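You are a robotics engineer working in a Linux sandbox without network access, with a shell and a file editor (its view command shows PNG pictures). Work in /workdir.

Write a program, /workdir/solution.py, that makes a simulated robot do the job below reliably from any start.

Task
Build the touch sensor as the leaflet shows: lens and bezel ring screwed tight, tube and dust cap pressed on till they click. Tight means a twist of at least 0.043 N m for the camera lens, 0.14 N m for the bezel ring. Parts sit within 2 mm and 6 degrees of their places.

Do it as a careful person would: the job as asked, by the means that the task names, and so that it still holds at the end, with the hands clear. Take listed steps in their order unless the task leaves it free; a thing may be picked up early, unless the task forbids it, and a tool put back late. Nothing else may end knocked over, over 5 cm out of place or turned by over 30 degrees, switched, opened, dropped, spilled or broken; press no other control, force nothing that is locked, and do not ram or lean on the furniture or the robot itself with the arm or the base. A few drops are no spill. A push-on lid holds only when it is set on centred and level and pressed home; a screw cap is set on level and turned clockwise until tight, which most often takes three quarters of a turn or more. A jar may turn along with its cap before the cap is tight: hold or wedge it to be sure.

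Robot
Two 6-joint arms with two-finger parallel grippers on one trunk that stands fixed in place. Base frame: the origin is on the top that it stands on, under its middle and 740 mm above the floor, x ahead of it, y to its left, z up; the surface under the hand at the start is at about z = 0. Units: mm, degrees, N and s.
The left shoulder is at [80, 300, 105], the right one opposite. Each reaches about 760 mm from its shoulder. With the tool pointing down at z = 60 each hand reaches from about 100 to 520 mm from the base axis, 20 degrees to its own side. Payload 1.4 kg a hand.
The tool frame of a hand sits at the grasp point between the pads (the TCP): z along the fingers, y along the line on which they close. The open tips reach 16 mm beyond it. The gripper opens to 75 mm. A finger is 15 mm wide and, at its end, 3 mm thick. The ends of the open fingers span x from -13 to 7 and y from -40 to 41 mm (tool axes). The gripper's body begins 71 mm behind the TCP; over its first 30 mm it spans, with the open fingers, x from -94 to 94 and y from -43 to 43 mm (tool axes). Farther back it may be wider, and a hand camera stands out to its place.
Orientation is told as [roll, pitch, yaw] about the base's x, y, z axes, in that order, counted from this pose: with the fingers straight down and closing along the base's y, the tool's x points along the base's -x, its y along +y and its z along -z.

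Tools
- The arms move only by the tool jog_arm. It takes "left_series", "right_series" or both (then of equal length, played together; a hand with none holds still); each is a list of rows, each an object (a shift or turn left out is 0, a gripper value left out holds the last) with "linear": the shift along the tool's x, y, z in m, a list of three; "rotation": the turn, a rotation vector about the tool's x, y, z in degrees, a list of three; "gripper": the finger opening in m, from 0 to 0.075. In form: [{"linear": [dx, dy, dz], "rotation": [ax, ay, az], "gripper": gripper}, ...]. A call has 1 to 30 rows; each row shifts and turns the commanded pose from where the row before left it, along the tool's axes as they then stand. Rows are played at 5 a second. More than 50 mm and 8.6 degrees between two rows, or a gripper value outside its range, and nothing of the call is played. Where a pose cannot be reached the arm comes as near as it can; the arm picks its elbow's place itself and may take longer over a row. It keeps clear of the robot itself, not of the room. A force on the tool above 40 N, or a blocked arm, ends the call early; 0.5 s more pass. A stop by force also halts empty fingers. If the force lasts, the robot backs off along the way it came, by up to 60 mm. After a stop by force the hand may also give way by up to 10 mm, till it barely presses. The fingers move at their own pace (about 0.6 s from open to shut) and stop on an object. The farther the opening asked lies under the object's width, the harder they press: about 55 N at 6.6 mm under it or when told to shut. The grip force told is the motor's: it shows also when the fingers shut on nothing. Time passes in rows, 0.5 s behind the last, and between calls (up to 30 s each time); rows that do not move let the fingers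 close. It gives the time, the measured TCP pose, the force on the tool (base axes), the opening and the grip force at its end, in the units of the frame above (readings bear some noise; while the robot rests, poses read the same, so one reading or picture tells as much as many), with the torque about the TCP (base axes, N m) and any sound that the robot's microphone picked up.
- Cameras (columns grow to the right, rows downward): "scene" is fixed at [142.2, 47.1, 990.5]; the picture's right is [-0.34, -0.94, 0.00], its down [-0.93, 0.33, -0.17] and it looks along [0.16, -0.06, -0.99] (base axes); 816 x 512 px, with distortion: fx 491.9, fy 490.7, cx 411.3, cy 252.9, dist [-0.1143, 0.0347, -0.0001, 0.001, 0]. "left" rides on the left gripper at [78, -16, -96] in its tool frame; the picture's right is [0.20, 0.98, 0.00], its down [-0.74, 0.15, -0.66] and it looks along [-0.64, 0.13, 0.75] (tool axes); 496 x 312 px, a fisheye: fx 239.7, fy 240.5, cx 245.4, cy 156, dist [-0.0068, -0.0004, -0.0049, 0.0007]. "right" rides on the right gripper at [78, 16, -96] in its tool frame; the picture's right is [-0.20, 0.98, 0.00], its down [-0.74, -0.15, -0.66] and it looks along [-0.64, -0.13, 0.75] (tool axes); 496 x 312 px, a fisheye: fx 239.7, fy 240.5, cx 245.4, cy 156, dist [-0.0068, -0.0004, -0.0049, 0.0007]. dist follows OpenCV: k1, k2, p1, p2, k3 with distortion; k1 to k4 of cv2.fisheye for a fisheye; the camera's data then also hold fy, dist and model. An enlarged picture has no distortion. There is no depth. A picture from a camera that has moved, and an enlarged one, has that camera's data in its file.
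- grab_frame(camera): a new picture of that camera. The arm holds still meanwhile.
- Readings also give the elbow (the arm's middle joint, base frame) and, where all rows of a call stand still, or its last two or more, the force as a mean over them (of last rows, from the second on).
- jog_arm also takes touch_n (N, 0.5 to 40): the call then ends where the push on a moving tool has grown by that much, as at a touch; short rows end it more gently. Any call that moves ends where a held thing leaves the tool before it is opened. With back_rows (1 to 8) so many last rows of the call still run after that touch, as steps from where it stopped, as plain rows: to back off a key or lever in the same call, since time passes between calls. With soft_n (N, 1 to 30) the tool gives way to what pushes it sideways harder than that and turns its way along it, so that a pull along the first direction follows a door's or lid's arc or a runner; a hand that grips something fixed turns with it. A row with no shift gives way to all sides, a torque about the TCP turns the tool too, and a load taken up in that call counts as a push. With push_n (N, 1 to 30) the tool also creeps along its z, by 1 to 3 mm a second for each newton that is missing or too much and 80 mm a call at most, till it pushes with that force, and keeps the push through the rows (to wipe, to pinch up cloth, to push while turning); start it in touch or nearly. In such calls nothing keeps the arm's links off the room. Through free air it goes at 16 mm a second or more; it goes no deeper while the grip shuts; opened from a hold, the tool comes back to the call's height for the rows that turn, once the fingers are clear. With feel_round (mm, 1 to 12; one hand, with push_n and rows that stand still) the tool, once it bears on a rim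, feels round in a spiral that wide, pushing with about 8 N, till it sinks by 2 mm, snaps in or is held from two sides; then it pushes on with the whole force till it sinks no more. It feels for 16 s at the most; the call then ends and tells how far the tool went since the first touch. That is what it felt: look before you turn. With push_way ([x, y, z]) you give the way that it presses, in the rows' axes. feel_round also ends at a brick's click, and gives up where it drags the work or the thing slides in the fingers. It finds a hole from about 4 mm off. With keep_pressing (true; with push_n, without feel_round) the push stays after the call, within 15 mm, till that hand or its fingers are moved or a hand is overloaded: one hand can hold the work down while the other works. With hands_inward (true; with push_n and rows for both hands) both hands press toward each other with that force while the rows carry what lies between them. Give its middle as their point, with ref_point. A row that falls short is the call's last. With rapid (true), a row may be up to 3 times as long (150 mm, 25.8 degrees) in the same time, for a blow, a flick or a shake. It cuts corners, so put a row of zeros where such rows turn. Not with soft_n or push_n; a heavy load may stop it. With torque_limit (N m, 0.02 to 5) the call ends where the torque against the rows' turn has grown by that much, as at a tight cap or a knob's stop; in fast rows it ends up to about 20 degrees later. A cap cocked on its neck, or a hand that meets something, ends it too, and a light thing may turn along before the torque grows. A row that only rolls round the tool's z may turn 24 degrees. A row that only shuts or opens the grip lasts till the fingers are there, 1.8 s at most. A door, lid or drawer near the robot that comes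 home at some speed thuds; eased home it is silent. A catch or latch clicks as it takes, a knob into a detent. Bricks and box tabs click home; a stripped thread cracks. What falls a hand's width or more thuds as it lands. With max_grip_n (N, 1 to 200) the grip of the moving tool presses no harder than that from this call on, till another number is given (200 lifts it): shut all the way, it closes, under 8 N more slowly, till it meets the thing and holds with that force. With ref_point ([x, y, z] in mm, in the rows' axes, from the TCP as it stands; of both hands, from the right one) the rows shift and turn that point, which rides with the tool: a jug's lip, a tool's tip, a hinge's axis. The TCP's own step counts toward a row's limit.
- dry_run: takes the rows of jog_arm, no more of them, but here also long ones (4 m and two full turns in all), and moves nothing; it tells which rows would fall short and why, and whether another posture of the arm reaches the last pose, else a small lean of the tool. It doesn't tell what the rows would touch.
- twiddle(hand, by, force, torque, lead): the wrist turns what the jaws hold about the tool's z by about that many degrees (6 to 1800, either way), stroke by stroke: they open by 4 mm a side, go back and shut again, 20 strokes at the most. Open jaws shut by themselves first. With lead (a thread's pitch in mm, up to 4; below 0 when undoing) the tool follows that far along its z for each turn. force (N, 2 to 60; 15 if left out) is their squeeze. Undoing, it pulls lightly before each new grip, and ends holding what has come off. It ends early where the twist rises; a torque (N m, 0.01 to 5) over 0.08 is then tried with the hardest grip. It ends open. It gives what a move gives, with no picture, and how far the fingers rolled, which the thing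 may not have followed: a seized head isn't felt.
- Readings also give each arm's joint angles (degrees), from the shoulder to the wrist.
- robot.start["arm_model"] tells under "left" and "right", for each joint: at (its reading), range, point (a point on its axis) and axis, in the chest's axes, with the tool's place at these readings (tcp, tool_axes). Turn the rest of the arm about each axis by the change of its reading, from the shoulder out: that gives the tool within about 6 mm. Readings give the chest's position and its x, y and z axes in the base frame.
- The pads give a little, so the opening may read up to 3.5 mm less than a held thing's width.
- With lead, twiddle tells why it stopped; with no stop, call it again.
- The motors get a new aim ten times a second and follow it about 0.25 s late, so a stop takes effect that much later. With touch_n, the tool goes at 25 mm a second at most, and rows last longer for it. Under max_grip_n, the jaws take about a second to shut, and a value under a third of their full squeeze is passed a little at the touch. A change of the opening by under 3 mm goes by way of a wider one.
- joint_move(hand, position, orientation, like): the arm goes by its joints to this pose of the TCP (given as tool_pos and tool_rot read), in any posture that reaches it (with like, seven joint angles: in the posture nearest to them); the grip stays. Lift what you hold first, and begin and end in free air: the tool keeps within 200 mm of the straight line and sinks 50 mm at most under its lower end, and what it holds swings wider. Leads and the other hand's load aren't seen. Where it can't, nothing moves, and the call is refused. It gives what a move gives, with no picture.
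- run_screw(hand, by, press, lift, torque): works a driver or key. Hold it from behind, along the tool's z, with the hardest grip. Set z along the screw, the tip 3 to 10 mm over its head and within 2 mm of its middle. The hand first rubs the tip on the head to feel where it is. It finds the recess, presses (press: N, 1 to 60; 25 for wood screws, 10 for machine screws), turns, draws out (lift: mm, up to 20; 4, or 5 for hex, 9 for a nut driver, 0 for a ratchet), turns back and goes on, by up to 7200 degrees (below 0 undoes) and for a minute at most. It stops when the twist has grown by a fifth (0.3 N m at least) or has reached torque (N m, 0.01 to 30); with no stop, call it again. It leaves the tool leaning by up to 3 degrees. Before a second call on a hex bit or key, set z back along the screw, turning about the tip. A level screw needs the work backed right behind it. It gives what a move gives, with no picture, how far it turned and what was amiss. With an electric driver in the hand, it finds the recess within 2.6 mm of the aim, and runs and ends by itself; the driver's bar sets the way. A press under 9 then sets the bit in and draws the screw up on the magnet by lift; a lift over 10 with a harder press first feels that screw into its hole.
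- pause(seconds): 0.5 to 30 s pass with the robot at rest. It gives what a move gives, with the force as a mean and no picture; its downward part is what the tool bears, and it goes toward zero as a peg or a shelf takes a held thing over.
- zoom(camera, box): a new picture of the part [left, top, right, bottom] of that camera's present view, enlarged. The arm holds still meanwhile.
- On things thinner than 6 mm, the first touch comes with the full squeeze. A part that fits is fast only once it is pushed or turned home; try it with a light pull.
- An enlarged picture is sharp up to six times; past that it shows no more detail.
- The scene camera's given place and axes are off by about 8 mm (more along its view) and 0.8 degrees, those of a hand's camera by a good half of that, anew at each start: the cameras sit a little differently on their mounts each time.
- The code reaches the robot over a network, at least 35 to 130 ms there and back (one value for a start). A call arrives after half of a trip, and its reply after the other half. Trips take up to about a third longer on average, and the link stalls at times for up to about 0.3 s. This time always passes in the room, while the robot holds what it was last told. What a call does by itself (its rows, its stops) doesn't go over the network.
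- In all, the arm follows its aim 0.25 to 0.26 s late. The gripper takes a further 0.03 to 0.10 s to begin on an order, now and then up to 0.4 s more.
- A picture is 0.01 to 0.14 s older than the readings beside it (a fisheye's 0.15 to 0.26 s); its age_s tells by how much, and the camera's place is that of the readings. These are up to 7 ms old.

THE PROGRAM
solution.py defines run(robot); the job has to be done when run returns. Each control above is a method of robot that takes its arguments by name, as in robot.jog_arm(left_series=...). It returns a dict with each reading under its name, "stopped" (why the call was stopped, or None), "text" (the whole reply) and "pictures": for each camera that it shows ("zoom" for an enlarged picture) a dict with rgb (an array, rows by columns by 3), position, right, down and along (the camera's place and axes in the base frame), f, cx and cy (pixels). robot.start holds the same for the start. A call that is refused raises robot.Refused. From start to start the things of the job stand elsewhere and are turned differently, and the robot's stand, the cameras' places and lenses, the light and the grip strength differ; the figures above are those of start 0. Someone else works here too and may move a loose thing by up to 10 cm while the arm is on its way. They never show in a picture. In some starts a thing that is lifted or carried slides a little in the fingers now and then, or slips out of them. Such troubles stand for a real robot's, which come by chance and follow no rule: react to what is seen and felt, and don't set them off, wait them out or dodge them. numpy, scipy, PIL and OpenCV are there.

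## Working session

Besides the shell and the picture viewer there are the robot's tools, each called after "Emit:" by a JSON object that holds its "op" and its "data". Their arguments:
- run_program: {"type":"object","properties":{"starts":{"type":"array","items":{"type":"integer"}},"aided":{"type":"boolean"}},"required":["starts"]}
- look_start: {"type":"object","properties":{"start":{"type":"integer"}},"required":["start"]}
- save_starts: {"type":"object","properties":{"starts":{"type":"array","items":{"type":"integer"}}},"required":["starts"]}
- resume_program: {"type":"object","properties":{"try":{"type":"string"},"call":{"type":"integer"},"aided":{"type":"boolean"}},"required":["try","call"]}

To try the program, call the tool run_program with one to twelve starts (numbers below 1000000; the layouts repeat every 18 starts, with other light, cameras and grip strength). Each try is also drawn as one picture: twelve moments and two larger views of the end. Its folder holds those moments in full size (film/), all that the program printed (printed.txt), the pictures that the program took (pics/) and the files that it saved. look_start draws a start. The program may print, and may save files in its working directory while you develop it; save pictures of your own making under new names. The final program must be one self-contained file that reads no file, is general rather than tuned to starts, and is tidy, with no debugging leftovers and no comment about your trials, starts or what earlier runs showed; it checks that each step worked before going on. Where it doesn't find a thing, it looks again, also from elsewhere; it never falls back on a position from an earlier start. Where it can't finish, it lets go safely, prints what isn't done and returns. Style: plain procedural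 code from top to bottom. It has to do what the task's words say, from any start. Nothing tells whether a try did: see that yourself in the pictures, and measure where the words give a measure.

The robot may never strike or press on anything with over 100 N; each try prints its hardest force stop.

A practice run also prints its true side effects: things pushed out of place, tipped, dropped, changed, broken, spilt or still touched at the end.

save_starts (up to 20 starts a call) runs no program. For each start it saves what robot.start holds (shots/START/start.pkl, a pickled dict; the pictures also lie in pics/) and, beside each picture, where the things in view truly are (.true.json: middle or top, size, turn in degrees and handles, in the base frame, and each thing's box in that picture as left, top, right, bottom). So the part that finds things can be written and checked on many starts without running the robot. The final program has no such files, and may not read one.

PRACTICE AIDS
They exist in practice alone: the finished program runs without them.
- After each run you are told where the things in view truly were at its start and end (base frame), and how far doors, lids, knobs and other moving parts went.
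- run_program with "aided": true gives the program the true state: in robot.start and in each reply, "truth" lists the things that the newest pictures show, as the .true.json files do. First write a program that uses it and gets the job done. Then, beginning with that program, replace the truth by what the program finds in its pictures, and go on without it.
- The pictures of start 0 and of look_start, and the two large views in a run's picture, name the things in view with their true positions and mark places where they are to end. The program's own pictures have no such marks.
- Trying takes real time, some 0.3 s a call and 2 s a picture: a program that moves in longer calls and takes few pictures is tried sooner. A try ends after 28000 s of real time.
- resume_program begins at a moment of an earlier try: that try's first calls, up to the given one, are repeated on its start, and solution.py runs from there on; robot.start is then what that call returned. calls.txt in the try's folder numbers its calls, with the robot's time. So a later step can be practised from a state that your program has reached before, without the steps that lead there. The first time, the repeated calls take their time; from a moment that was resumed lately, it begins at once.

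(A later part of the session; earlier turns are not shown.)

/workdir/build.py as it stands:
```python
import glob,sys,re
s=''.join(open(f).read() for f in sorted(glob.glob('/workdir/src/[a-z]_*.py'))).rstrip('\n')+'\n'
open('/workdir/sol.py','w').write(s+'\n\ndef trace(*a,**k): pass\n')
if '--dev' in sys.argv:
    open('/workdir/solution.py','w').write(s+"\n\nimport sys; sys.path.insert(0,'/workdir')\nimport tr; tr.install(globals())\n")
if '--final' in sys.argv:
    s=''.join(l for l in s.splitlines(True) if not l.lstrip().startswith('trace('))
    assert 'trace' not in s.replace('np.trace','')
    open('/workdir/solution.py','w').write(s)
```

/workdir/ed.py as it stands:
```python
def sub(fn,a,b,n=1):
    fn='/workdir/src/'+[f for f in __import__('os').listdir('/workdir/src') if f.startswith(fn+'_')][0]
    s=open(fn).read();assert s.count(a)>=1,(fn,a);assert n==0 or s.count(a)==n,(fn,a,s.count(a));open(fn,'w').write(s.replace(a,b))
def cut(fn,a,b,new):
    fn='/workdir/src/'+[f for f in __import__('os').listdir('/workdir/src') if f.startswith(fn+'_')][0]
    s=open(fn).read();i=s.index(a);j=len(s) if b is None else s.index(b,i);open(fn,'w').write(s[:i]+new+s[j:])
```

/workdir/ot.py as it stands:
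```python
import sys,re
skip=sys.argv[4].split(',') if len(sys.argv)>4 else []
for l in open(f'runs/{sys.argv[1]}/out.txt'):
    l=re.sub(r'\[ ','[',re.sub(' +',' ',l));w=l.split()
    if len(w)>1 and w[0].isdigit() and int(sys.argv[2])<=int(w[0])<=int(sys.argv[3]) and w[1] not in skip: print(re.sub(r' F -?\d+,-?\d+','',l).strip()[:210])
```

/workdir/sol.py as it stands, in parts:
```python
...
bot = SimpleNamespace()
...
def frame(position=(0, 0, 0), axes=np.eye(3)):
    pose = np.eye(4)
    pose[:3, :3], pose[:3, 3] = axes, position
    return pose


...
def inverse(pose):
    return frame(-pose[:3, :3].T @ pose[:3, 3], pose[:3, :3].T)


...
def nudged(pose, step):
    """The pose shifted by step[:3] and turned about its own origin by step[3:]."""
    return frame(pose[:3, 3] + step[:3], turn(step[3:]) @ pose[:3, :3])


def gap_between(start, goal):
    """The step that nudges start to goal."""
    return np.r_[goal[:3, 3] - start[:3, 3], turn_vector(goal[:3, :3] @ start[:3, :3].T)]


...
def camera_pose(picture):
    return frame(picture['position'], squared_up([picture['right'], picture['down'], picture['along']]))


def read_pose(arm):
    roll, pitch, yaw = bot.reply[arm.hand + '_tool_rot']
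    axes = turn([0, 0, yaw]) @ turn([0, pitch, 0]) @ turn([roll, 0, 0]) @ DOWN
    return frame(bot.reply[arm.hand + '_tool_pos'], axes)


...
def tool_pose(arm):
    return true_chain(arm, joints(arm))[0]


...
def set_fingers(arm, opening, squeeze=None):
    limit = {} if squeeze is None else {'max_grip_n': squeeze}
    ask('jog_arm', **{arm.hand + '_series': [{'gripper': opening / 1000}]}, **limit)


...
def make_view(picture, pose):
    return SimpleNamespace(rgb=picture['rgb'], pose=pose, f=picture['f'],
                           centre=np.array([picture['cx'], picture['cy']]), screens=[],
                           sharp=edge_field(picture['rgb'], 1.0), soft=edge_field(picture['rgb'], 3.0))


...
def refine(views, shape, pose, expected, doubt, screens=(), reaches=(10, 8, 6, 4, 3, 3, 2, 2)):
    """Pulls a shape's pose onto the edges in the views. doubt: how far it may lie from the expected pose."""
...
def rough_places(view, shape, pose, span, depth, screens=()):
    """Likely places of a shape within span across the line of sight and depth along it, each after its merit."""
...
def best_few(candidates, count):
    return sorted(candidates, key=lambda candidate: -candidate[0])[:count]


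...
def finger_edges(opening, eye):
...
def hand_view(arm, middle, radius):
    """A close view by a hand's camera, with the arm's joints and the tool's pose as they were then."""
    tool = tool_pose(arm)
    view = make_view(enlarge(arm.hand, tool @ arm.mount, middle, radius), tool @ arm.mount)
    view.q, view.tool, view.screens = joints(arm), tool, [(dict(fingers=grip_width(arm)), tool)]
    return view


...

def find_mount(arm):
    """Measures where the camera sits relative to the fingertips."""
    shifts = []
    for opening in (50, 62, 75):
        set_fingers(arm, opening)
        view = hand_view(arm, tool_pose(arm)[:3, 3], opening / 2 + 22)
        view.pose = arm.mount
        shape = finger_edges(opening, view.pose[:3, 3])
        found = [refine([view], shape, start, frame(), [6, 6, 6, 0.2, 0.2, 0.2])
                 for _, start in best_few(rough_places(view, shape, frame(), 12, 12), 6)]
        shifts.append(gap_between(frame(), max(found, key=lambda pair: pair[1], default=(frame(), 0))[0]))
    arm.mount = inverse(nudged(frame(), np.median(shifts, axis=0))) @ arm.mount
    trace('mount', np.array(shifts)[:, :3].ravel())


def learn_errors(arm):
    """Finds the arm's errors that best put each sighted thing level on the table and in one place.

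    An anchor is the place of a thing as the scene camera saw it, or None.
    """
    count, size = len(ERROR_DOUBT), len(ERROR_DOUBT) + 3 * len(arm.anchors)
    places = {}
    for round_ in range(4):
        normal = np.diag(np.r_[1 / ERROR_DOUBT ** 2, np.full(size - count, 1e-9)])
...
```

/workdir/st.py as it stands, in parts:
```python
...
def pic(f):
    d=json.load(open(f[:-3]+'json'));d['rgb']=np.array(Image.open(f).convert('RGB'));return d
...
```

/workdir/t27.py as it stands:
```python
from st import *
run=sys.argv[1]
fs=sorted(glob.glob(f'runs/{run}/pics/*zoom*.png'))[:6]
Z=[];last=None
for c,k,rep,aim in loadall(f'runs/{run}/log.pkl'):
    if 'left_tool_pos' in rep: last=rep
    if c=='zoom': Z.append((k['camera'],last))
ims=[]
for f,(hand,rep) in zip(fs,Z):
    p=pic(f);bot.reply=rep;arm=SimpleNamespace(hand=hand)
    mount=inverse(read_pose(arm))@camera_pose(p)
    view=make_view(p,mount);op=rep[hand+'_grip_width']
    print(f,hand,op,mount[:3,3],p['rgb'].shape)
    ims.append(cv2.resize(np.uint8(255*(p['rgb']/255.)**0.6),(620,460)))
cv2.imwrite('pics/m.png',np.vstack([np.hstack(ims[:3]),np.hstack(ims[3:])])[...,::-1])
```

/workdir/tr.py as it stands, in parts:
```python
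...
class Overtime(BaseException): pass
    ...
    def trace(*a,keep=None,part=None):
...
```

View /workdir/pics/m.png

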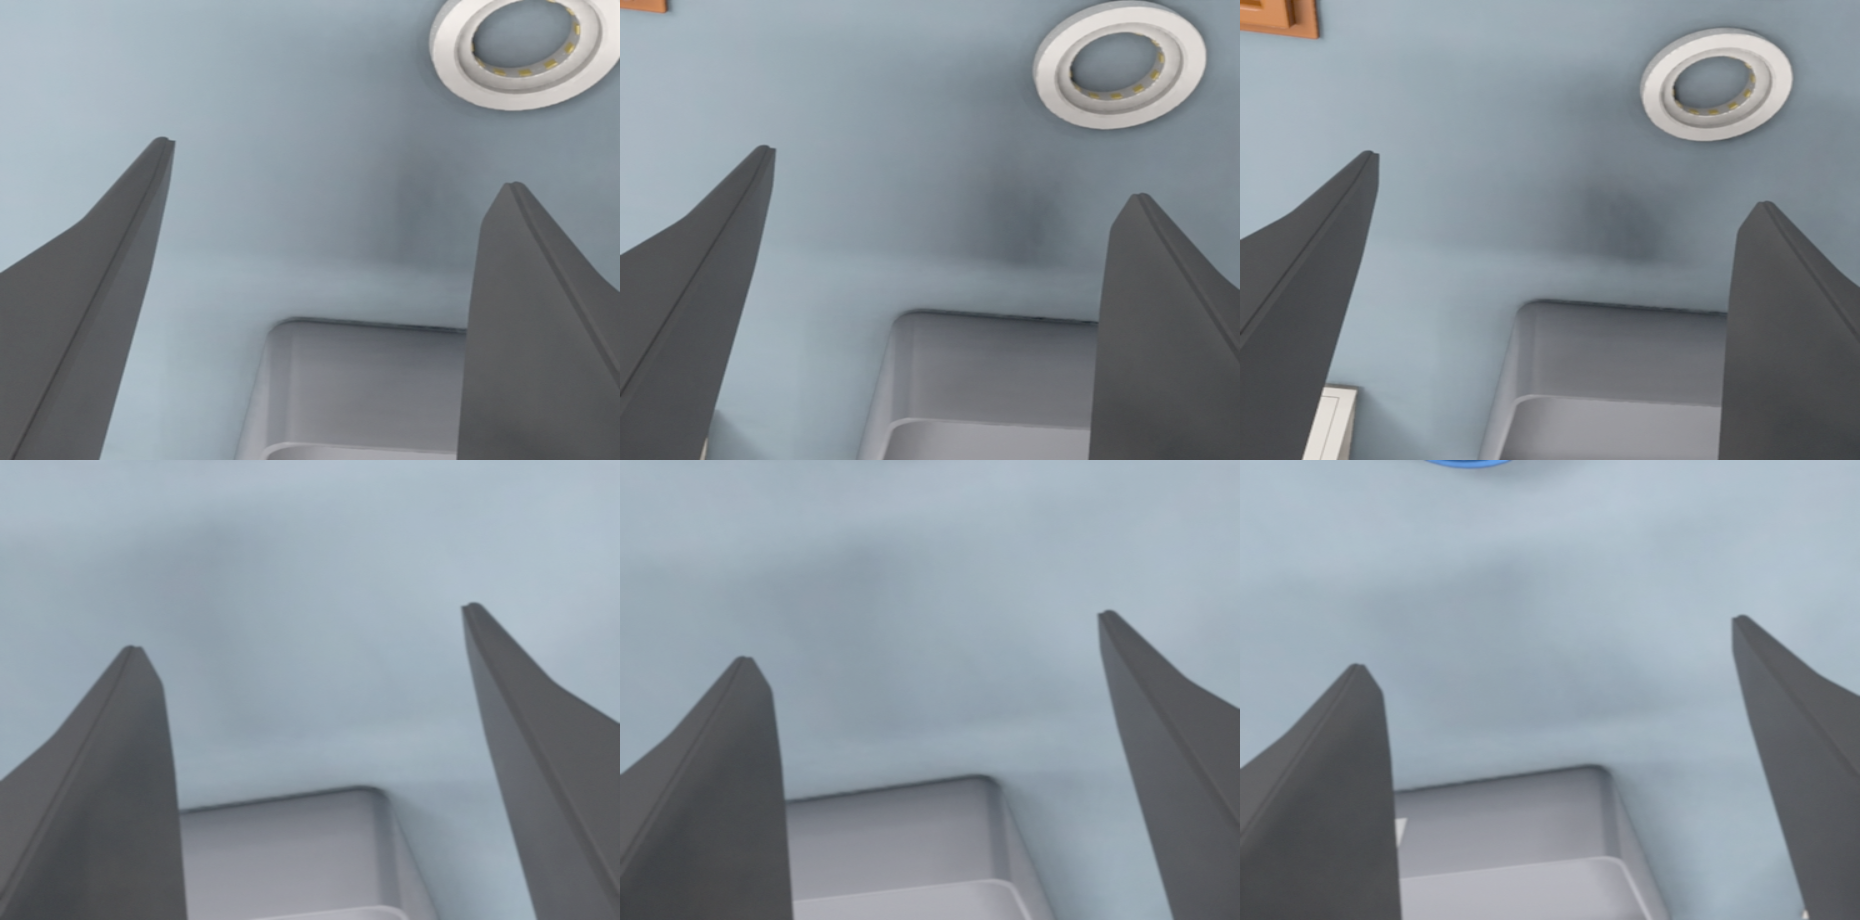

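```bash
cd /workdir && export OMP_NUM_THREADS=1 && cat >> t27.py <<'E'
ims=[]
for f,(hand,rep) in zip(fs,Z):
    p=pic(f);bot.reply=rep;arm=SimpleNamespace(hand=hand)
    mount=inverse(read_pose(arm))@camera_pose(p)
    view=make_view(p,mount);op=rep[hand+'_grip_width'];shape=finger_edges(round(op),view.pose[:3,3])
    for span,depth,rot in ((12,12,0.2),(20,30,0.2),(20,30,2)):
        t0=time.time()
        found=[refine([view],shape,s,frame(),[10,10,10,rot,rot,rot]) for _,s in best_few(rough_places(view,shape,frame(),span,depth),6)]
        pose,ag=max(found,key=lambda p:p[1])
        print(hand,op,span,rot,gap_between(frame(),pose).round(1),round(ag,2),(mount[:3,:3].T@pose[:3,3]).round(1),round(time.time()-t0,2))
E
python t27.py 025_start1004 | tail -18
```

```text
left 50.2 12 0.2 [ 5.7  0.5  0.6  0.   0.  -0. ] 0.3 [ 1.6 -4.5 -3.2] 0.04
left 50.2 20 0.2 [ 13.2   1.5 -12.9   0.   -0.   -0. ] 0.65 [  4.1  -1.  -18. ] 0.12
left 50.2 20 2 [ 13.2   1.3 -13.5   0.2   0.1  -0.4] 0.76 [  3.9  -0.7 -18.5] 0.12
left 62.1 12 0.2 [ 6.5  0.3 -0.4  0.   0.  -0. ] 0.34 [ 1.6 -4.5 -4.4] 0.04
left 62.1 20 0.2 [ 13.2   1.6 -13.3   0.    0.   -0. ] 0.69 [  4.3  -0.7 -18.3] 0.11
left 62.1 20 2 [ 13.2   1.4 -13.8   0.2   0.1  -0.4] 0.78 [  4.1  -0.4 -18.7] 0.11
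left 74.9 12 0.2 [ 5.2 -0.9  1.6  0.   0.  -0. ] 0.35 [ 0.2 -5.  -2.3] 0.03
left 74.9 20 0.2 [ 13.2   1.6 -13.4   0.   -0.   -0. ] 0.68 [  4.3  -0.7 -18.4] 0.09
left 74.9 20 2 [ 13.2   1.4 -13.8   0.2   0.1  -0.5] 0.79 [  4.   -0.4 -18.7] 0.09
right 50.0 12 0.2 [ 10.2   0.2 -11.   -0.   -0.    0. ] 0.73 [ -1.9  -0.4 -14.9] 0.04
right 50.0 20 0.2 [ 10.2   0.2 -11.   -0.   -0.    0. ] 0.73 [ -1.9  -0.4 -14.9] 0.12
right 50.0 20 2 [ 10.2   0.2 -11.1  -0.1  -0.4   0.2] 0.78 [ -1.8  -0.3 -15. ] 0.12
right 61.8 12 0.2 [ 10.4   0.1 -11.   -0.   -0.    0. ] 0.73 [ -2.   -0.5 -15. ] 0.04
right 61.8 20 0.2 [ 10.4   0.1 -11.   -0.   -0.    0. ] 0.73 [ -2.   -0.5 -15. ] 0.11
right 61.8 20 2 [ 10.4   0.2 -11.1  -0.1  -0.4   0.3] 0.79 [ -1.9  -0.4 -15.1] 0.11
right 74.9 12 0.2 [ 10.5   0.5 -10.9  -0.   -0.    0. ] 0.74 [ -1.6  -0.6 -15. ] 0.03
right 74.9 20 0.2 [ 10.5   0.5 -10.9  -0.   -0.    0. ] 0.73 [ -1.6  -0.6 -15. ] 0.09
right 74.9 20 2 [ 10.4   0.7 -10.9  -0.1  -0.4   0.3] 0.81 [ -1.5  -0.6 -15. ] 0.08
```

```bash
cd /workdir && cat > e27.py <<'E'
from ed import *
cut('f','def find_mount(arm):','def learn_errors','''def find_mount(arm):
    """Measures where the camera sits relative to the fingertips, at one opening after another till three agree."""
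    shifts = []
    for opening in (50, 62, 75, 44, 56, 68):
        set_fingers(arm, opening)
        view = hand_view(arm, tool_pose(arm)[:3, 3], opening / 2 + 28)
        view.pose = arm.mount
        shape = finger_edges(opening, view.pose[:3, 3])
        found = [refine([view], shape, start, frame(), [10, 10, 10, 0.2, 0.2, 0.2])
                 for _, start in best_few(rough_places(view, shape, frame(), 22, 34), 8)]
        shifts.append(gap_between(frame(), max(found, key=lambda pair: pair[1], default=(frame(), 0))[0]))
        alike = [shift for shift in shifts if np.linalg.norm(shift - shifts[-1]) < 1.5]
        trace('mount', shifts[-1][:3], max(pair[1] for pair in found))
        if len(alike) == 3:
            shifts = alike
            break
    arm.mount = inverse(nudged(frame(), np.median(shifts, axis=0))) @ arm.mount


''')
E
python e27.py && sed -i 's/^CAP=95/CAP=165/' tr.py && python build.py --dev && cat sm.py
```

```text
"""sm.py RUN: one-line-per-event summary of all starts in a run"""
import sys,glob,re
for f in sorted(glob.glob(f'/workdir/runs/{sys.argv[1]}*/out.txt')):
    o=[];press=0;g=0;turn=[];st=0
    def flush():
        global press,g,turn,st
        if g: o.append(f'g{g}p{press}s{st}')
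        if turn: o.append(f'turn{len(turn)}:{max(turn[:-2],default=0):.2f}/{turn[-1]:.2f}')
        press=g=st=0;turn=[]
    for l in open(f):
        l=re.sub(' +',' ',l);w=l.split()
        if len(w)<2: continue
        if not w[0].isdigit(): o.append('\n   !'+l.strip()[:150]);continue
        if w[1]=='=====': flush();o.append(f'| {w[2]}@{w[0]}')
        elif w[1]=='gauge': g+=1
        elif w[1]=='pressed': press+=1
        elif w[1]=='settled': st+=int(w[2])
        elif w[1]=='turn': turn.append(float(w[3]))
        elif w[1]=='set': o.append('relay' if w[3]!='foot' else 'footmove')
        elif w[1]=='inspect' and w[2]!='foot': m=re.findall(r'-?[\d.]+',l.split(w[2],1)[1]);flush();o.append(f'[{m[2]} {m[4]}]')
        elif w[1]=='MOVED': o.append(f'<moved {w[3]}@{w[0]}>')
        elif w[1] in('PRINT','REFUSED') or (w[1]=='NOTE' and 'stopped' in l): flush();o.append(f'\n   *{w[0]} '+' '.join(w[2:])[:130]+'\n   ')
        elif w[1]=='END': flush();o.append(f'END {w[0]} real {w[3]}')
    print(f.split('/')[-2],' '.join(o))
```

Emit:
{"op": "run_program", "data": {"starts": [1004,2000,2001,2002,2003,2004,2005,2006,2007,2008,2009,2010], "aided": true}}

```text
start 1004: the program ran to its end; ended at 165 s after 145 calls; force stops 0; side effects: none; picture: runs/026_start1004/film.png
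truly, at the start (base frame, mm): sensor foot middle [420.0, 18.0, 15.0], turned -176.0 degrees; camera board middle [319.0, 11.0, 8.0], turned -111.0 degrees; light ring middle [272.0, 356.0, 7.0], turned 22.0 degrees; acrylic disc middle [132.0, -97.0, 7.0], turned 148.0 degrees; gel dome middle [297.0, -147.0, 11.0], turned -124.0 degrees; camera lens middle [261.0, 25.0, 10.0], turned 115.0 degrees; sensor tube middle [171.0, 52.0, 24.0], turned -113.0 degrees; bezel ring middle [204.0, -304.0, 17.0], turned 104.0 degrees; dust cap middle [319.0, -66.0, 11.0], turned -86.0 degrees; lens holder middle [255.0, 205.0, 6.0], turned -90.0 degrees; first sensor tote middle [560.0, 460.0, 38.0], turned -90.0 degrees; second sensor tote middle [560.0, -460.0, 38.0], turned -90.0 degrees; leaflet middle [633.0, 7.0, 133.0], turned -95.0 degrees
truly, at the end (base frame, mm): sensor foot middle [207.0, -42.0, 15.0], turned -147.0 degrees; camera board middle [207.0, -42.0, 30.0], turned -147.0 degrees; light ring middle [272.0, 356.0, 7.0], turned 22.0 degrees; acrylic disc middle [132.0, -97.0, 7.0], turned 148.0 degrees; gel dome middle [297.0, -147.0, 11.0], turned -124.0 degrees; camera lens middle [261.0, 25.0, 10.0], turned 115.0 degrees; sensor tube middle [171.0, 52.0, 24.0], turned -113.0 degrees; bezel ring middle [204.0, -304.0, 17.0], turned 104.0 degrees; dust cap middle [319.0, -66.0, 11.0], turned -86.0 degrees; lens holder middle [255.0, 205.0, 6.0], turned -90.0 degrees; leaflet middle [633.0, 7.0, 133.0], turned -95.0 degrees; first sensor tote middle [560.0, 460.0, 38.0], turned -90.0 degrees
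51 board: the foot has slipped out

start 2000: the program ran to its end; ended at 166 s after 143 calls; force stops 0; side effects: none; picture: runs/026_start2000/film.png
truly, at the start (base frame, mm): sensor foot middle [279.0, -73.0, 15.0], turned 133.0 degrees; camera board middle [355.0, 224.0, 8.0], turned 32.0 degrees; light ring middle [80.0, 119.0, 7.0], turned -59.0 degrees; acrylic disc middle [332.0, 125.0, 7.0], turned -43.0 degrees; gel dome middle [242.0, -243.0, 11.0], turned -15.0 degrees; camera lens middle [271.0, 155.0, 10.0], turned 154.0 degrees; sensor tube middle [152.0, -138.0, 24.0], turned 105.0 degrees; bezel ring middle [197.0, 68.0, 17.0], turned -1.0 degrees; dust cap middle [231.0, -431.0, 11.0], turned 1.0 degrees; first sensor tote middle [510.0, 410.0, 38.0], turned -90.0 degrees; lens holder middle [205.0, 155.0, 6.0], turned -90.0 degrees; second sensor tote middle [510.0, -510.0, 38.0], turned -90.0 degrees; leaflet middle [522.0, -32.0, 133.0], turned -91.0 degrees
truly, at the end (base frame, mm): sensor foot middle [279.0, -73.0, 15.0], turned 133.0 degrees; camera board middle [279.0, -73.0, 30.0], turned 133.0 degrees; light ring middle [80.0, 119.0, 7.0], turned -59.0 degrees; acrylic disc middle [332.0, 125.0, 7.0], turned -43.0 degrees; gel dome middle [242.0, -243.0, 11.0], turned -15.0 degrees; camera lens middle [271.0, 155.0, 10.0], turned 154.0 degrees; sensor tube middle [152.0, -138.0, 24.0], turned 105.0 degrees; bezel ring middle [197.0, 68.0, 17.0], turned -1.0 degrees; dust cap middle [231.0, -431.0, 11.0], turned 1.0 degrees; leaflet middle [522.0, -32.0, 133.0], turned -91.0 degrees; lens holder middle [205.0, 155.0, 6.0], turned -90.0 degrees; first sensor tote middle [510.0, 410.0, 38.0], turned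 -90.0 degrees
46 board: the board is no longer where it was seen

start 2001: the program ran to its end; ended at 167 s after 147 calls; force stops 0; side effects: none; picture: runs/026_start2001/film.png
truly, at the start (base frame, mm): sensor foot middle [297.0, -57.0, 15.0], turned 21.0 degrees; camera board middle [425.0, -80.0, 8.0], turned 150.0 degrees; light ring middle [135.0, 193.0, 7.0], turned 51.0 degrees; acrylic disc middle [392.0, -200.0, 7.0], turned 100.0 degrees; gel dome middle [416.0, 5.0, 11.0], turned 56.0 degrees; camera lens middle [309.0, 305.0, 10.0], turned 172.0 degrees; sensor tube middle [169.0, 10.0, 24.0], turned 52.0 degrees; bezel ring middle [368.0, 111.0, 17.0], turned -21.0 degrees; dust cap middle [148.0, -188.0, 11.0], turned 41.0 degrees; lens holder middle [255.0, 205.0, 6.0], turned -90.0 degrees; first sensor tote middle [560.0, 460.0, 38.0], turned -90.0 degrees; second sensor tote middle [560.0, -460.0, 38.0], turned -90.0 degrees; leaflet middle [588.0, 17.0, 133.0], turned -87.0 degrees
truly, at the end (base frame, mm): sensor foot middle [297.0, -57.0, 15.0], turned 21.0 degrees; camera board middle [297.0, -58.0, 30.0], turned 21.0 degrees; light ring middle [135.0, 193.0, 7.0], turned 51.0 degrees; acrylic disc middle [392.0, -200.0, 7.0], turned 100.0 degrees; gel dome middle [416.0, 5.0, 11.0], turned 56.0 degrees; camera lens middle [106.0, 65.0, 10.0], turned 58.0 degrees; sensor tube middle [169.0, 10.0, 24.0], turned 52.0 degrees; bezel ring middle [368.0, 111.0, 17.0], turned -21.0 degrees; lens holder middle [255.0, 205.0, 6.0], turned -90.0 degrees; first sensor tote middle [560.0, 460.0, 38.0], turned -90.0 degrees

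start 2002: the program ran to its end; ended at 169 s after 162 calls; force stops 0; side effects: none; picture: runs/026_start2002/film.png
truly, at the start (base frame, mm): sensor foot middle [137.0, 86.0, 15.0], turned -1.0 degrees; camera board middle [370.0, 286.0, 8.0], turned -138.0 degrees; light ring middle [216.0, 207.0, 7.0], turned -104.0 degrees; acrylic disc middle [136.0, -52.0, 7.0], turned -54.0 degrees; gel dome middle [252.0, -281.0, 11.0], turned -136.0 degrees; camera lens middle [221.0, 124.0, 10.0], turned 94.0 degrees; sensor tube middle [322.0, 194.0, 24.0], turned 30.0 degrees; bezel ring middle [281.0, -37.0, 17.0], turned -134.0 degrees; dust cap middle [338.0, -188.0, 11.0], turned 141.0 degrees; lens holder middle [255.0, 305.0, 6.0], turned -90.0 degrees; second sensor tote middle [560.0, -360.0, 38.0], turned -90.0 degrees; leaflet middle [612.0, 88.0, 133.0], turned -86.0 degrees; first sensor tote middle [560.0, 560.0, 38.0], turned -90.0 degrees
truly, at the end (base frame, mm): sensor foot middle [137.0, 87.0, 15.0], turned -1.0 degrees; camera board middle [136.0, 87.0, 30.0], turned -2.0 degrees; light ring middle [216.0, 207.0, 7.0], turned -104.0 degrees; acrylic disc middle [136.0, -52.0, 7.0], turned -54.0 degrees; gel dome middle [252.0, -281.0, 11.0], turned -136.0 degrees; camera lens middle [136.0, 87.0, 44.0], turned 42.0 degrees; sensor tube middle [322.0, 194.0, 24.0], turned 30.0 degrees; bezel ring middle [281.0, -37.0, 17.0], turned -134.0 degrees; dust cap middle [338.0, -188.0, 11.0], turned 141.0 degrees; lens holder middle [255.0, 305.0, 6.0], turned -90.0 degrees

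start 2003: the program ran to its end; ended at 166 s after 145 calls; force stops 0; side effects: none; picture: runs/026_start2003/film.png
truly, at the start (base frame, mm): sensor foot middle [423.0, -143.0, 15.0], turned -8.0 degrees; camera board middle [201.0, 247.0, 8.0], turned 125.0 degrees; light ring middle [419.0, 41.0, 7.0], turned 89.0 degrees; acrylic disc middle [314.0, -307.0, 7.0], turned 48.0 degrees; gel dome middle [129.0, -6.0, 11.0], turned -73.0 degrees; camera lens middle [287.0, 23.0, 10.0], turned 87.0 degrees; sensor tube middle [221.0, 120.0, 24.0], turned 71.0 degrees; bezel ring middle [94.0, -110.0, 17.0], turned 99.0 degrees; dust cap middle [297.0, -172.0, 11.0], turned -8.0 degrees; lens holder middle [255.0, 205.0, 6.0], turned -90.0 degrees; first sensor tote middle [560.0, 460.0, 38.0], turned -90.0 degrees; second sensor tote middle [560.0, -460.0, 38.0], turned -90.0 degrees; leaflet middle [654.0, -36.0, 133.0], turned -92.0 degrees
truly, at the end (base frame, mm): sensor foot middle [223.0, -43.0, 15.0], turned 24.0 degrees; camera board middle [222.0, -43.0, 30.0], turned 24.0 degrees; light ring middle [419.0, 41.0, 7.0], turned 89.0 degrees; gel dome middle [129.0, -6.0, 11.0], turned -73.0 degrees; camera lens middle [287.0, 23.0, 10.0], turned 87.0 degrees; sensor tube middle [221.0, 120.0, 24.0], turned 71.0 degrees; bezel ring middle [94.0, -110.0, 17.0], turned 99.0 degrees; dust cap middle [297.0, -172.0, 11.0], turned -8.0 degrees; lens holder middle [255.0, 205.0, 6.0], turned -90.0 degrees; leaflet middle [654.0, -36.0, 133.0], turned -92.0 degrees; first sensor tote middle [560.0, 460.0, 38.0], turned -90.0 degrees
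82 board: the board is no longer where it was seen

start 2004: the program ran to its end; ended at 166 s after 161 calls; force stops 0; side effects: sensor lens is still touched; picture: runs/026_start2004/film.png
truly, at the start (base frame, mm): sensor foot middle [228.0, 28.0, 15.0], turned 104.0 degrees; camera board middle [268.0, 204.0, 8.0], turned 98.0 degrees; light ring middle [159.0, 183.0, 7.0], turned 59.0 degrees; acrylic disc middle [327.0, 133.0, 7.0], turned -17.0 degrees; gel dome middle [433.0, -25.0, 11.0], turned -92.0 degrees; camera lens middle [377.0, 291.0, 10.0], turned -94.0 degrees; sensor tube middle [340.0, 48.0, 24.0], turned -104.0 degrees; bezel ring middle [299.0, -164.0, 17.0], turned -103.0 degrees; dust cap middle [287.0, -261.0, 11.0], turned -16.0 degrees; lens holder middle [255.0, 305.0, 6.0], turned -90.0 degrees; second sensor tote middle [560.0, -360.0, 38.0], turned -90.0 degrees; leaflet middle [601.0, 39.0, 133.0], turned -95.0 degrees; first sensor tote middle [560.0, 560.0, 38.0], turned -90.0 degrees
truly, at the end (base frame, mm): sensor foot middle [227.0, 28.0, 15.0], turned 104.0 degrees; camera board middle [227.0, 28.0, 31.0], turned 103.0 degrees; light ring middle [159.0, 183.0, 7.0], turned 59.0 degrees; acrylic disc middle [327.0, 133.0, 7.0], turned -17.0 degrees; gel dome middle [433.0, -25.0, 11.0], turned -92.0 degrees; camera lens middle [227.0, 27.0, 44.0], turned 92.0 degrees; sensor tube middle [340.0, 48.0, 24.0], turned -104.0 degrees; bezel ring middle [299.0, -164.0, 17.0], turned -103.0 degrees; dust cap middle [287.0, -261.0, 11.0], turned -16.0 degrees; lens holder middle [255.0, 305.0, 6.0], turned -90.0 degrees; leaflet middle [601.0, 39.0, 133.0], turned -95.0 degrees

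start 2005: the program ran to its end; ended at 169 s after 147 calls; force stops 0; side effects: none; picture: runs/026_start2005/film.png
truly, at the start (base frame, mm): sensor foot middle [228.0, 92.0, 15.0], turned 178.0 degrees; camera board middle [208.0, -312.0, 8.0], turned -152.0 degrees; light ring middle [235.0, -179.0, 7.0], turned -20.0 degrees; acrylic disc middle [328.0, 16.0, 7.0], turned -91.0 degrees; gel dome middle [65.0, 164.0, 11.0], turned -4.0 degrees; camera lens middle [94.0, 95.0, 10.0], turned -33.0 degrees; sensor tube middle [8.0, -99.0, 24.0], turned 69.0 degrees; bezel ring middle [-39.0, 198.0, 17.0], turned -19.0 degrees; dust cap middle [284.0, 196.0, 11.0], turned -131.0 degrees
truly, at the end (base frame, mm): sensor foot middle [228.0, 92.0, 15.0], turned 178.0 degrees; camera board middle [223.0, -19.0, 8.0], turned 131.0 degrees; light ring middle [235.0, -179.0, 7.0], turned -20.0 degrees; acrylic disc middle [328.0, 16.0, 7.0], turned -91.0 degrees; gel dome middle [65.0, 164.0, 11.0], turned -4.0 degrees; camera lens middle [94.0, 95.0, 10.0], turned -33.0 degrees; sensor tube middle [8.0, -99.0, 24.0], turned 69.0 degrees; bezel ring middle [-39.0, 198.0, 17.0], turned -19.0 degrees; dust cap middle [284.0, 196.0, 11.0], turned -131.0 degrees; lens holder middle [145.0, -105.0, 6.0], turned 90.0 degrees; first sensor tote middle [-160.0, -360.0, 38.0], turned 90.0 degrees; leaflet middle [-201.0, 137.0, 133.0], turned 94.0 degrees
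114 board: the right hand cannot put the board on
120 board: the board has slipped out

start 2006: the program ran to its end; ended at 166 s after 161 calls; force stops 0; side effects: none; picture: runs/026_start2006/film.png
truly, at the start (base frame, mm): sensor foot middle [159.0, 16.0, 15.0], turned -4.0 degrees; camera board middle [213.0, -154.0, 8.0], turned -108.0 degrees; light ring middle [354.0, 266.0, 7.0], turned 75.0 degrees; acrylic disc middle [269.0, -91.0, 7.0], turned 32.0 degrees; gel dome middle [287.0, -346.0, 11.0], turned -78.0 degrees; camera lens middle [294.0, 34.0, 10.0], turned -107.0 degrees; sensor tube middle [145.0, 239.0, 24.0], turned -74.0 degrees; bezel ring middle [373.0, 11.0, 17.0], turned 100.0 degrees; dust cap middle [332.0, -254.0, 11.0], turned -173.0 degrees; lens holder middle [255.0, 205.0, 6.0], turned -90.0 degrees; first sensor tote middle [560.0, 460.0, 38.0], turned -90.0 degrees; second sensor tote middle [560.0, -460.0, 38.0], turned -90.0 degrees; leaflet middle [593.0, -12.0, 133.0], turned -99.0 degrees
truly, at the end (base frame, mm): sensor foot middle [159.0, 16.0, 15.0], turned -4.0 degrees; camera board middle [159.0, 16.0, 30.0], turned -4.0 degrees; light ring middle [354.0, 266.0, 7.0], turned 75.0 degrees; acrylic disc middle [269.0, -91.0, 7.0], turned 32.0 degrees; gel dome middle [287.0, -346.0, 11.0], turned -78.0 degrees; camera lens middle [159.0, 16.0, 44.0], turned -91.0 degrees; sensor tube middle [145.0, 239.0, 24.0], turned -74.0 degrees; bezel ring middle [373.0, 11.0, 17.0], turned 100.0 degrees; dust cap middle [332.0, -254.0, 11.0], turned -173.0 degrees; lens holder middle [255.0, 205.0, 6.0], turned -90.0 degrees; leaflet middle [593.0, -12.0, 133.0], turned -99.0 degrees;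 first sensor tote middle [560.0, 460.0, 38.0], turned -90.0 degrees

start 2007: the program ran to its end; ended at 165 s after 153 calls; force stops 0; side effects: none; picture: runs/026_start2007/film.png
truly, at the start (base frame, mm): sensor foot middle [297.0, 49.0, 15.0], turned 74.0 degrees; camera board middle [138.0, 195.0, 8.0], turned -19.0 degrees; light ring middle [342.0, 179.0, 7.0], turned -158.0 degrees; acrylic disc middle [189.0, -228.0, 7.0], turned -132.0 degrees; gel dome middle [194.0, -146.0, 11.0], turned 141.0 degrees; camera lens middle [198.0, 115.0, 10.0], turned 10.0 degrees; sensor tube middle [409.0, -7.0, 24.0], turned -62.0 degrees; bezel ring middle [338.0, -196.0, 17.0], turned 157.0 degrees; dust cap middle [328.0, -100.0, 11.0], turned -163.0 degrees; lens holder middle [255.0, 205.0, 6.0], turned -90.0 degrees; first sensor tote middle [560.0, 460.0, 38.0], turned -90.0 degrees; second sensor tote middle [560.0, -460.0, 38.0], turned -90.0 degrees; leaflet middle [619.0, -30.0, 133.0], turned -92.0 degrees
truly, at the end (base frame, mm): sensor foot middle [247.0, -11.0, 15.0], turned 64.0 degrees; camera board middle [247.0, -11.0, 30.0], turned 64.0 degrees; light ring middle [342.0, 179.0, 7.0], turned -158.0 degrees; acrylic disc middle [189.0, -228.0, 7.0], turned -132.0 degrees; gel dome middle [194.0, -146.0, 11.0], turned 141.0 degrees; camera lens middle [198.0, 115.0, 10.0], turned 10.0 degrees; sensor tube middle [409.0, -7.0, 24.0], turned -62.0 degrees; bezel ring middle [338.0, -196.0, 17.0], turned 157.0 degrees; dust cap middle [328.0, -100.0, 11.0], turned -163.0 degrees; lens holder middle [255.0, 205.0, 6.0], turned -90.0 degrees; second sensor tote middle [560.0, -460.0, 38.0], turned -90.0 degrees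; leaflet middle [619.0, -30.0, 133.0], turned -92.0 degrees

start 2008: the program ran to its end; ended at 166 s after 144 calls; force stops 0; side effects: sensor board is still touched; picture: runs/026_start2008/film.png
truly, at the start (base frame, mm): sensor foot middle [209.0, 67.0, 15.0], turned -171.0 degrees; camera board middle [436.0, -53.0, 8.0], turned -37.0 degrees; light ring middle [346.0, 412.0, 7.0], turned 71.0 degrees; acrylic disc middle [290.0, 245.0, 7.0], turned 112.0 degrees; gel dome middle [149.0, -66.0, 11.0], turned -82.0 degrees; camera lens middle [315.0, 156.0, 10.0], turned 40.0 degrees; sensor tube middle [382.0, 66.0, 24.0], turned -150.0 degrees; bezel ring middle [198.0, -172.0, 17.0], turned -163.0 degrees; dust cap middle [282.0, -51.0, 11.0], turned -55.0 degrees; lens holder middle [255.0, 305.0, 6.0], turned -90.0 degrees; second sensor tote middle [560.0, -360.0, 38.0], turned -90.0 degrees; leaflet middle [587.0, 42.0, 133.0], turned -95.0 degrees; first sensor tote middle [560.0, 560.0, 38.0], turned -90.0 degrees
truly, at the end (base frame, mm): sensor foot middle [209.0, 67.0, 15.0], turned -171.0 degrees; camera board middle [209.0, 67.0, 30.0], turned -171.0 degrees; light ring middle [346.0, 412.0, 7.0], turned 71.0 degrees; acrylic disc middle [290.0, 245.0, 7.0], turned 112.0 degrees; gel dome middle [149.0, -66.0, 11.0], turned -82.0 degrees; camera lens middle [315.0, 156.0, 10.0], turned 40.0 degrees; sensor tube middle [382.0, 66.0, 24.0], turned -150.0 degrees; bezel ring middle [198.0, -172.0, 17.0], turned -163.0 degrees; dust cap middle [282.0, -51.0, 11.0], turned -55.0 degrees; lens holder middle [255.0, 305.0, 6.0], turned -90.0 degrees; leaflet middle [587.0, 42.0, 133.0], turned -95.0 degrees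; grease tin middle [255.0, -945.0, 18.0], turned -80.0 degrees
45 board: the board is no longer where it was seen

start 2009: the program ran to its end; ended at 167 s after 167 calls; force stops 0; side effects: none; picture: runs/026_start2009/film.png
truly, at the start (base frame, mm): sensor foot middle [428.0, 105.0, 15.0], turned 125.0 degrees; camera board middle [152.0, 147.0, 8.0], turned 162.0 degrees; light ring middle [392.0, 316.0, 7.0], turned 146.0 degrees; acrylic disc middle [176.0, 69.0, 7.0], turned 21.0 degrees; gel dome middle [196.0, -85.0, 11.0], turned 89.0 degrees; camera lens middle [252.0, 486.0, 10.0], turned 60.0 degrees; sensor tube middle [260.0, 155.0, 24.0], turned 92.0 degrees; bezel ring middle [431.0, -136.0, 17.0], turned -69.0 degrees; dust cap middle [220.0, -204.0, 11.0], turned 66.0 degrees; lens holder middle [255.0, 305.0, 6.0], turned -90.0 degrees; second sensor tote middle [560.0, -360.0, 38.0], turned -90.0 degrees; leaflet middle [611.0, 52.0, 133.0], turned -89.0 degrees; first sensor tote middle [560.0, 560.0, 38.0], turned -90.0 degrees
truly, at the end (base frame, mm): sensor foot middle [365.0, 185.0, 15.0], turned -163.0 degrees; camera board middle [365.0, 185.0, 30.0], turned -163.0 degrees; light ring middle [392.0, 316.0, 7.0], turned 146.0 degrees; acrylic disc middle [176.0, 69.0, 7.0], turned 21.0 degrees; gel dome middle [196.0, -85.0, 11.0], turned 89.0 degrees; camera lens middle [365.0, 185.0, 44.0], turned 1.0 degrees; sensor tube middle [260.0, 155.0, 24.0], turned 92.0 degrees; bezel ring middle [431.0, -136.0, 17.0], turned -69.0 degrees; dust cap middle [220.0, -204.0, 11.0], turned 66.0 degrees; leaflet middle [611.0, 52.0, 133.0], turned -89.0 degrees; first sensor tote middle [560.0, 560.0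, 38.0], turned -90.0 degrees

start 2010: the program ran to its end; ended at 167 s after 163 calls; force stops 0; side effects: none; picture: runs/026_start2010/film.png
truly, at the start (base frame, mm): sensor foot middle [124.0, 81.0, 15.0], turned 42.0 degrees; camera board middle [419.0, -112.0, 8.0], turned 166.0 degrees; light ring middle [380.0, 112.0, 7.0], turned -52.0 degrees; acrylic disc middle [342.0, -208.0, 7.0], turned 57.0 degrees; gel dome middle [252.0, -220.0, 11.0], turned -44.0 degrees; camera lens middle [309.0, 179.0, 10.0], turned 31.0 degrees; sensor tube middle [252.0, 70.0, 24.0], turned -166.0 degrees; bezel ring middle [150.0, -57.0, 17.0], turned 121.0 degrees; dust cap middle [267.0, -30.0, 11.0], turned 166.0 degrees; lens holder middle [255.0, 205.0, 6.0], turned -90.0 degrees; first sensor tote middle [560.0, 460.0, 38.0], turned -90.0 degrees; second sensor tote middle [560.0, -460.0, 38.0], turned -90.0 degrees; leaflet middle [589.0, -73.0, 133.0], turned -83.0 degrees
truly, at the end (base frame, mm): sensor foot middle [124.0, 82.0, 15.0], turned 42.0 degrees; camera board middle [124.0, 82.0, 30.0], turned 42.0 degrees; light ring middle [380.0, 112.0, 7.0], turned -52.0 degrees; acrylic disc middle [342.0, -208.0, 7.0], turned 57.0 degrees; gel dome middle [252.0, -220.0, 11.0], turned -44.0 degrees; camera lens middle [124.0, 82.0, 44.0], turned -14.0 degrees; sensor tube middle [252.0, 70.0, 24.0], turned -166.0 degrees; bezel ring middle [92.0, -51.0, 17.0], turned 124.0 degrees; dust cap middle [267.0, -30.0, 11.0], turned 166.0 degrees; lens holder middle [255.0, 205.0, 6.0], turned -90.0 degrees; second sensor tote middle [560.0, -460.0, 38.0], turned -90.0 degrees
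```

```bash
cd /workdir && grep -h " mount " runs/026*/out.txt | awk '{print $NF}' | sort -n | head -5 | tr '\n' ' '; grep -hc " mount " runs/026*/out.txt | tr '\n' ' '; echo; grep -H MOVED runs/026*/out.txt | cut -c10-120; python ot.py 026_start2005 25 125 scene,mark,candidate,NOTE | cut -c1-150 | tail -22;  python ot.py 026_start2005 100 115 | grep NOTE | cut -c1-220 | tail -3; python ot.py 026_start2010 25 167 scene,mark,candidate,NOTE,gauge,pressed,recognise,settled,held | cut -c1-150; python ot.py 026_start1004 40 80 scene,mark,candidate,NOTE | cut -c1-150
```

```text
0.57 0.58 0.59 0.59 0.60 6 6 6 6 6 6 6 6 6 6 6 6 
start2003/out.txt:82 MOVED camera board [201.0, 247.0, 8.0] [257.0, 296.0, 8.0] 0  | 201,247 z0 y125 t0 F 223,-
start2008/out.txt:45 MOVED camera board [436.0, -53.0, 8.0] [422.0, 5.0, 8.0] 0  | 436,-53 z0 y-37 t0 F 209,67 
start2010/out.txt:71 MOVED bezel ring [150.0, -57.0, 17.0] [92.0, -51.0, 17.0] 0  | 201,4 z0 y146 t0 F 124,81 y
70 recognise bezel 14 [-24.4 -4.2 -0. 0.2 -0.9 0. ] 0.25 #10
70 recognise bezel 14 [-5.1 6.4 5.9 -0.3 -0.2 0. ] 0.16 #11
70 recognise bezel 14 [22.6 0.1 3.4 1.3 0.1 0. ] 0.37 #12
70 ===== board | 208,-312 z0 y-152 t0 y178
70 foot spot [216.5 41.4] 0 [208. 20.] 3.15 84.69 | 208,-312 z0 y-152 t0 y178
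82 grasp board right cost 2.74 twist 58.84 lean 0 margin 7 0 rows 21 | 208,-312 z0 y-152 t0 y178
89 recognise board 14 [-7. -16. -3.9 -0. 0. -0. ] 0.10 #13 | 208,-312 z0 y-152 t0 y178
89 recognise board 14 [2.5 2.4 0.2 -0.9 0.7 0.5] 0.56 #14 | 208,-312 z0 y-152 t0 y178
89 grasp board right cost 3.75 twist 35.06 lean -12 margin 7 0 rows 7 | 208,-312 z0 y-152 t0 y178
95 recognise board 14 [-0.8 4.8 -2.9 0.3 -0.6 -0.9] 0.57 #15 | 208,-312 z0 y-152 t0 y178
98 recognise board 8 [-0.6 1. 0.6 -0.2 0.5 0.1] 0.58 #16 | 208,-312 z0 y-152 t0 y178
100 recognise board 5 [-0. -0.9 0.3 -0.2 -0.1 -0. ] 0.52 #17 | 208,-312 z0 y-152 t0 y178
102 settled 1 [0.3 -0.3 -0. -0.2 -0.2 0.3] | 208,-312 z0 y-152 t0 y178
105 closed board 15.60 | 208,-312 z0 y-152 t0 y178
106 held board [-0. 0.2 0.4 0.2 0.4 0. ] 0.57 #18 | 208,-312 z21 y-152 t0 y178
114 recognise foot 14 [5.8 -3.7 18.4 -0. 0. 8.6] 0.14 #19 | 226,34 z35 y177 t5 y178
114 recognise foot 14 [-2.5 4. 7.8 0.2 -0. 2.1] 0.58 #20 | 226,34 z35 y177 t5 y178
114 PRINT board: the right hand cannot put the board on | 226,34 z35 y177 t5 y178
114 set aside board [224. -8.] 0.33 | 226,34 z35 y177 t5 y178
120 PRINT board: the board has slipped out | 223,-19 z0 y131 t0 y178
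48 closed board 14.70 | 419,-109 z0 y-175 t1 y42
50 set aside board [188. 8.] 4.73 | 418,-109 z16 y-175 t1 y42
59 put down board 2.85 tilt 0.00 twist -15.17 | 201,4 z0 y146 t1 y42
63 foot spot [113.9 74.3] 0 [116. 84.] 5.07 87.19 | 201,4 z0 y146 t0 y42
71 MOVED bezel ring [150.0, -57.0, 17.0] [92.0, -51.0, 17.0] 0 | 201,4 z0 y146 t0 y42
72 grasp board left cost 2.16 twist 27.73 lean 0 margin 7 0 rows 28 | 201,4 z0 y146 t0 y42
90 closed board 15.70 | 201,4 z0 y146 t0 y42
111 sunk [0.1 0.2 26.4] 4 | rel 0.0,0.0 z26 y42 t3 y42
120 inspect board [-0. 0.1 -0.3] 0.78 0.66 #25 | rel 0.7,0.7 z22 y42 t0 y42
120 ===== lens | 309,179 z0 y31 t0 y42
120 foot spot [114.4 75.5] 0 [132. 60.] 3.16 88.00 | 309,179 z0 y31 t0 y42
120 grasp lens left cost 1.71 twist 0.00 lean 0 margin 7 0 rows 26 | 309,179 z0 y31 t0 y42
138 closed lens 18.20 | 309,180 z0 y31 t0 y42
153 sunk [0.7 -0.3 34.2] 2 | rel -0.7,-0.7 z34 y-14 t1 y42
160 inspect lens [0.3 -0.1 -0.3] 0.16 0.56 #36 | rel 0.0,0.0 z34 y-14 t0 y42
167 PRINT overtime | rel 0.0,0.0 z34 y-14 t0 y42
167 errors left [0.1 -0.6 0.9 -1.8 1.7 -0.5 0.2 -0.1 -0.2 -0. -0.3 0.1 0.2 -0. -19.9 -11.5 0.1] | rel 0.0,0.0 z34 y-14 t0 y42
167 errors right [0. -0. 0.2 0.3 -0.8 0.1 0.1 0.1 -0.1 -0.1 -0.1 0. -0. -0. -4.8 -1.4 0. ] | rel 0.0,0.0 z34 y-14 t0 y42
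167 END real 266.77 cpu 11.94 | rel 0.0,0.0 z34 y-14 t0 y42
40 recognise foot 14 [-13.9 2. 1.5 -1.1 0.4 2.3] 0.55 #9 | 319,11 z0 y-111 t0 y-176
43 recognise foot 8 [-1.3 -0. -0.9 -0.1 0.1 0. ] 0.57 #10 | 319,11 z0 y-111 t0 y-176
45 recognise foot 5 [0.6 -0.3 0.9 0. -0.2 -0.1] 0.60 #11 | 319,11 z0 y-111 t0 y-176
47 settled 1 [-0.6 -1. 0.3 -0.2 -0.1 -0.1] | 319,11 z0 y-111 t0 y-176
48 closed foot 41.60 | 319,11 z0 y-111 t0 y-176
51 PRINT board: the foot has slipped out | 319,11 z0 y-111 t0 y-176
64 recognise foot 12 [-8.8 -2.3 6.2 -0.1 -0.4 3.8] 0.53 #12 | 319,11 z0 y-111 t0 y-176
64 foot spot [437.3 4.7] 160 [216. -48.] 5.52 76.76 | 319,11 z0 y-111 t0 y-176
67 grasp foot left cost 3.25 twist -60.00 lean 0 margin 7 0 rows 37 | 319,11 z0 y-111 t0 y-176
78 recognise foot 14 [0.1 0.7 0.2 -0.1 0.1 3. ] 0.57 #13 | 319,11 z0 y-111 t0 y-176
```

```bash
cd /workdir && python ot.py 026_start2005 0 70 mark,NOTE,mount | cut -c1-110; python ot.py 026_start2005 120 170 mark,NOTE,mount,lying | cut -c1-170; ls runs/026_start2005/pics/*scene.png
```

```text
24 scene foot [212. 46.] 0.88 False
24 recognise foot 12 [10. 5.7 9.4 -0.4 0.2 -1.8] 0.53 #0
24 scene board [198. -374.] 0.72 False
24 recognise board 12 [-2.4 0.4 1.1 -0. 0. 29.8] 0.56 #1
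24 scene lens [86. 52.] 0.83 False
24 recognise lens 12 [-2.2 -2.6 4.6 -0. 0. 0. ] 0.56 #2
24 scene tube [224. -318.] 0.41 False
24 recognise tube 12 [3.8 -1.7 -0.3 0. -0. 0. ] 0.21 #3
24 scene tube [100. 88.] 0.39 False
24 recognise tube 12 [-3.5 2.4 -0.1 -0. -0. -0. ] 0.18 #4
24 scene tube [0. -152.] 0.37 False
24 recognise tube 12 [-3.2 2.5 4.6 -0.1 -0. -0. ] 0.44 #5
24 scene ring [224. -240.] 0.54 False
24 recognise ring 12 [-0.9 2.3 -0.9 -0.1 0. -0. ] 0.58 #6
24 scene disc [318. -40.] 1.00 False
24 recognise disc 12 [-1.2 2.2 -1.3 -0. 0. -0. ] 0.49 #7
24 scene dome [56. 118.] 0.78 False
24 recognise dome 12 [-1.2 1.2 3.7 -0. 0. 0. ] 0.66 #8
24 scene bezel [196. -332.] 0.01 False
24 scene bezel [234. -350.] 0.00 False
24 scene bezel [110. 52.] 0.00 False
24 scene bezel [66. 60.] 0.00 False
24 scene cap [274. 146.] 0.46 False
24 recognise cap 12 [3.6 9. 7. -0.3 0.2 -0. ] 0.66 #9
37 scene bezel [-62. 204.] 0.10 False
37 scene bezel [-50. 160.] 0.08 False
37 scene bezel [-88. 168.] 0.05 False
37 scene bezel [-24. 190.] 0.03 False
48 candidate bezel [-220. -680.] 0.00
48 candidate bezel [-220. -680.] 0.00
48 candidate bezel [-220. -680.] 0.00
48 candidate bezel [-220. -680.] 0.00
48 candidate bezel [-220. -680.] 0.00
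53 candidate bezel [118. 118.] 0.06
53 candidate bezel [80. 126.] 0.05
53 candidate bezel [92. 88.] 0.04
53 candidate bezel [80. 182.] 0.00
53 candidate bezel [100. 216.] 0.00
59 candidate bezel [618. 450.] 0.12
59 candidate bezel [580. 440.] 0.10
59 candidate bezel [590. 478.] 0.06
59 candidate bezel [544. 454.] 0.05
59 candidate bezel [550. 414.] 0.03
64 candidate bezel [562. 400.] 0.15
64 candidate bezel [618. 412.] 0.15
64 candidate bezel [596. 380.] 0.11
64 candidate bezel [540. 368.] 0.09
64 candidate bezel [508. 390.] 0.05
70 candidate bezel [-14. 208.] 0.68
70 recognise bezel 14 [-24.4 -4.2 -0. 0.2 -0.9 0. ] 0.25 #10
70 candidate bezel [18. 186.] 0.19
70 recognise bezel 14 [-5.1 6.4 5.9 -0.3 -0.2 0. ] 0.16 #11
70 candidate bezel [-54. 208.] 0.18
70 recognise bezel 14 [22.6 0.1 3.4 1.3 0.1 0. ] 0.37 #12
70 ===== board | 208,-312 z0 y-152 t0 y178
70 foot spot [216.5 41.4] 0 [208. 20.] 3.15 84.69 | 208,-312 z0 y-152 t0 y178
120 PRINT board: the board has slipped out | 223,-19 z0 y131 t0 y178
132 scene board [212. -72.] 0.89 False | 223,-19 z0 y131 t0 y178
132 recognise board 12 [-0.2 0.5 1.4 -0. -0. -49.4] 0.57 #21 | 223,-19 z0 y131 t0 y178
132 foot spot [219.1 101.6] 2 [172. 56.] 3.45 83.91 | 223,-19 z0 y131 t0 y178
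132 grasp board left cost 2.41 twist 18.54 lean 0 margin 7 0 rows 32 | 223,-19 z0 y131 t0 y178
143 grasp board left cost 2.07 twist 16.57 lean 0 margin 7 0 rows 4 | 223,-19 z0 y131 t0 y178
169 PRINT overtime | 223,-19 z0 y131 t0 y178
169 errors left [-0. 0.2 0.1 -1.2 -0.5 0.2 0. -0. 0.4 0. -0.1 -0. 0. 0. 0. -0. -0.2] | 223,-19 z0 y131 t0 y178
169 errors right [0. 0.5 -0.3 0.2 -0.4 -0.6 1. 0. 0.1 -0.2 -0.1 -0.1 0.5 0.2 -0. -0. -0. ] | 223,-19 z0 y131 t0 y178
169 END real 262.29 cpu 32.31 | 223,-19 z0 y131 t0 y178
runs/026_start2005/pics/000_scene.png
runs/026_start2005/pics/028_scene.png
runs/026_start2005/pics/046_scene.png
runs/026_start2005/pics/143_scene.png
```

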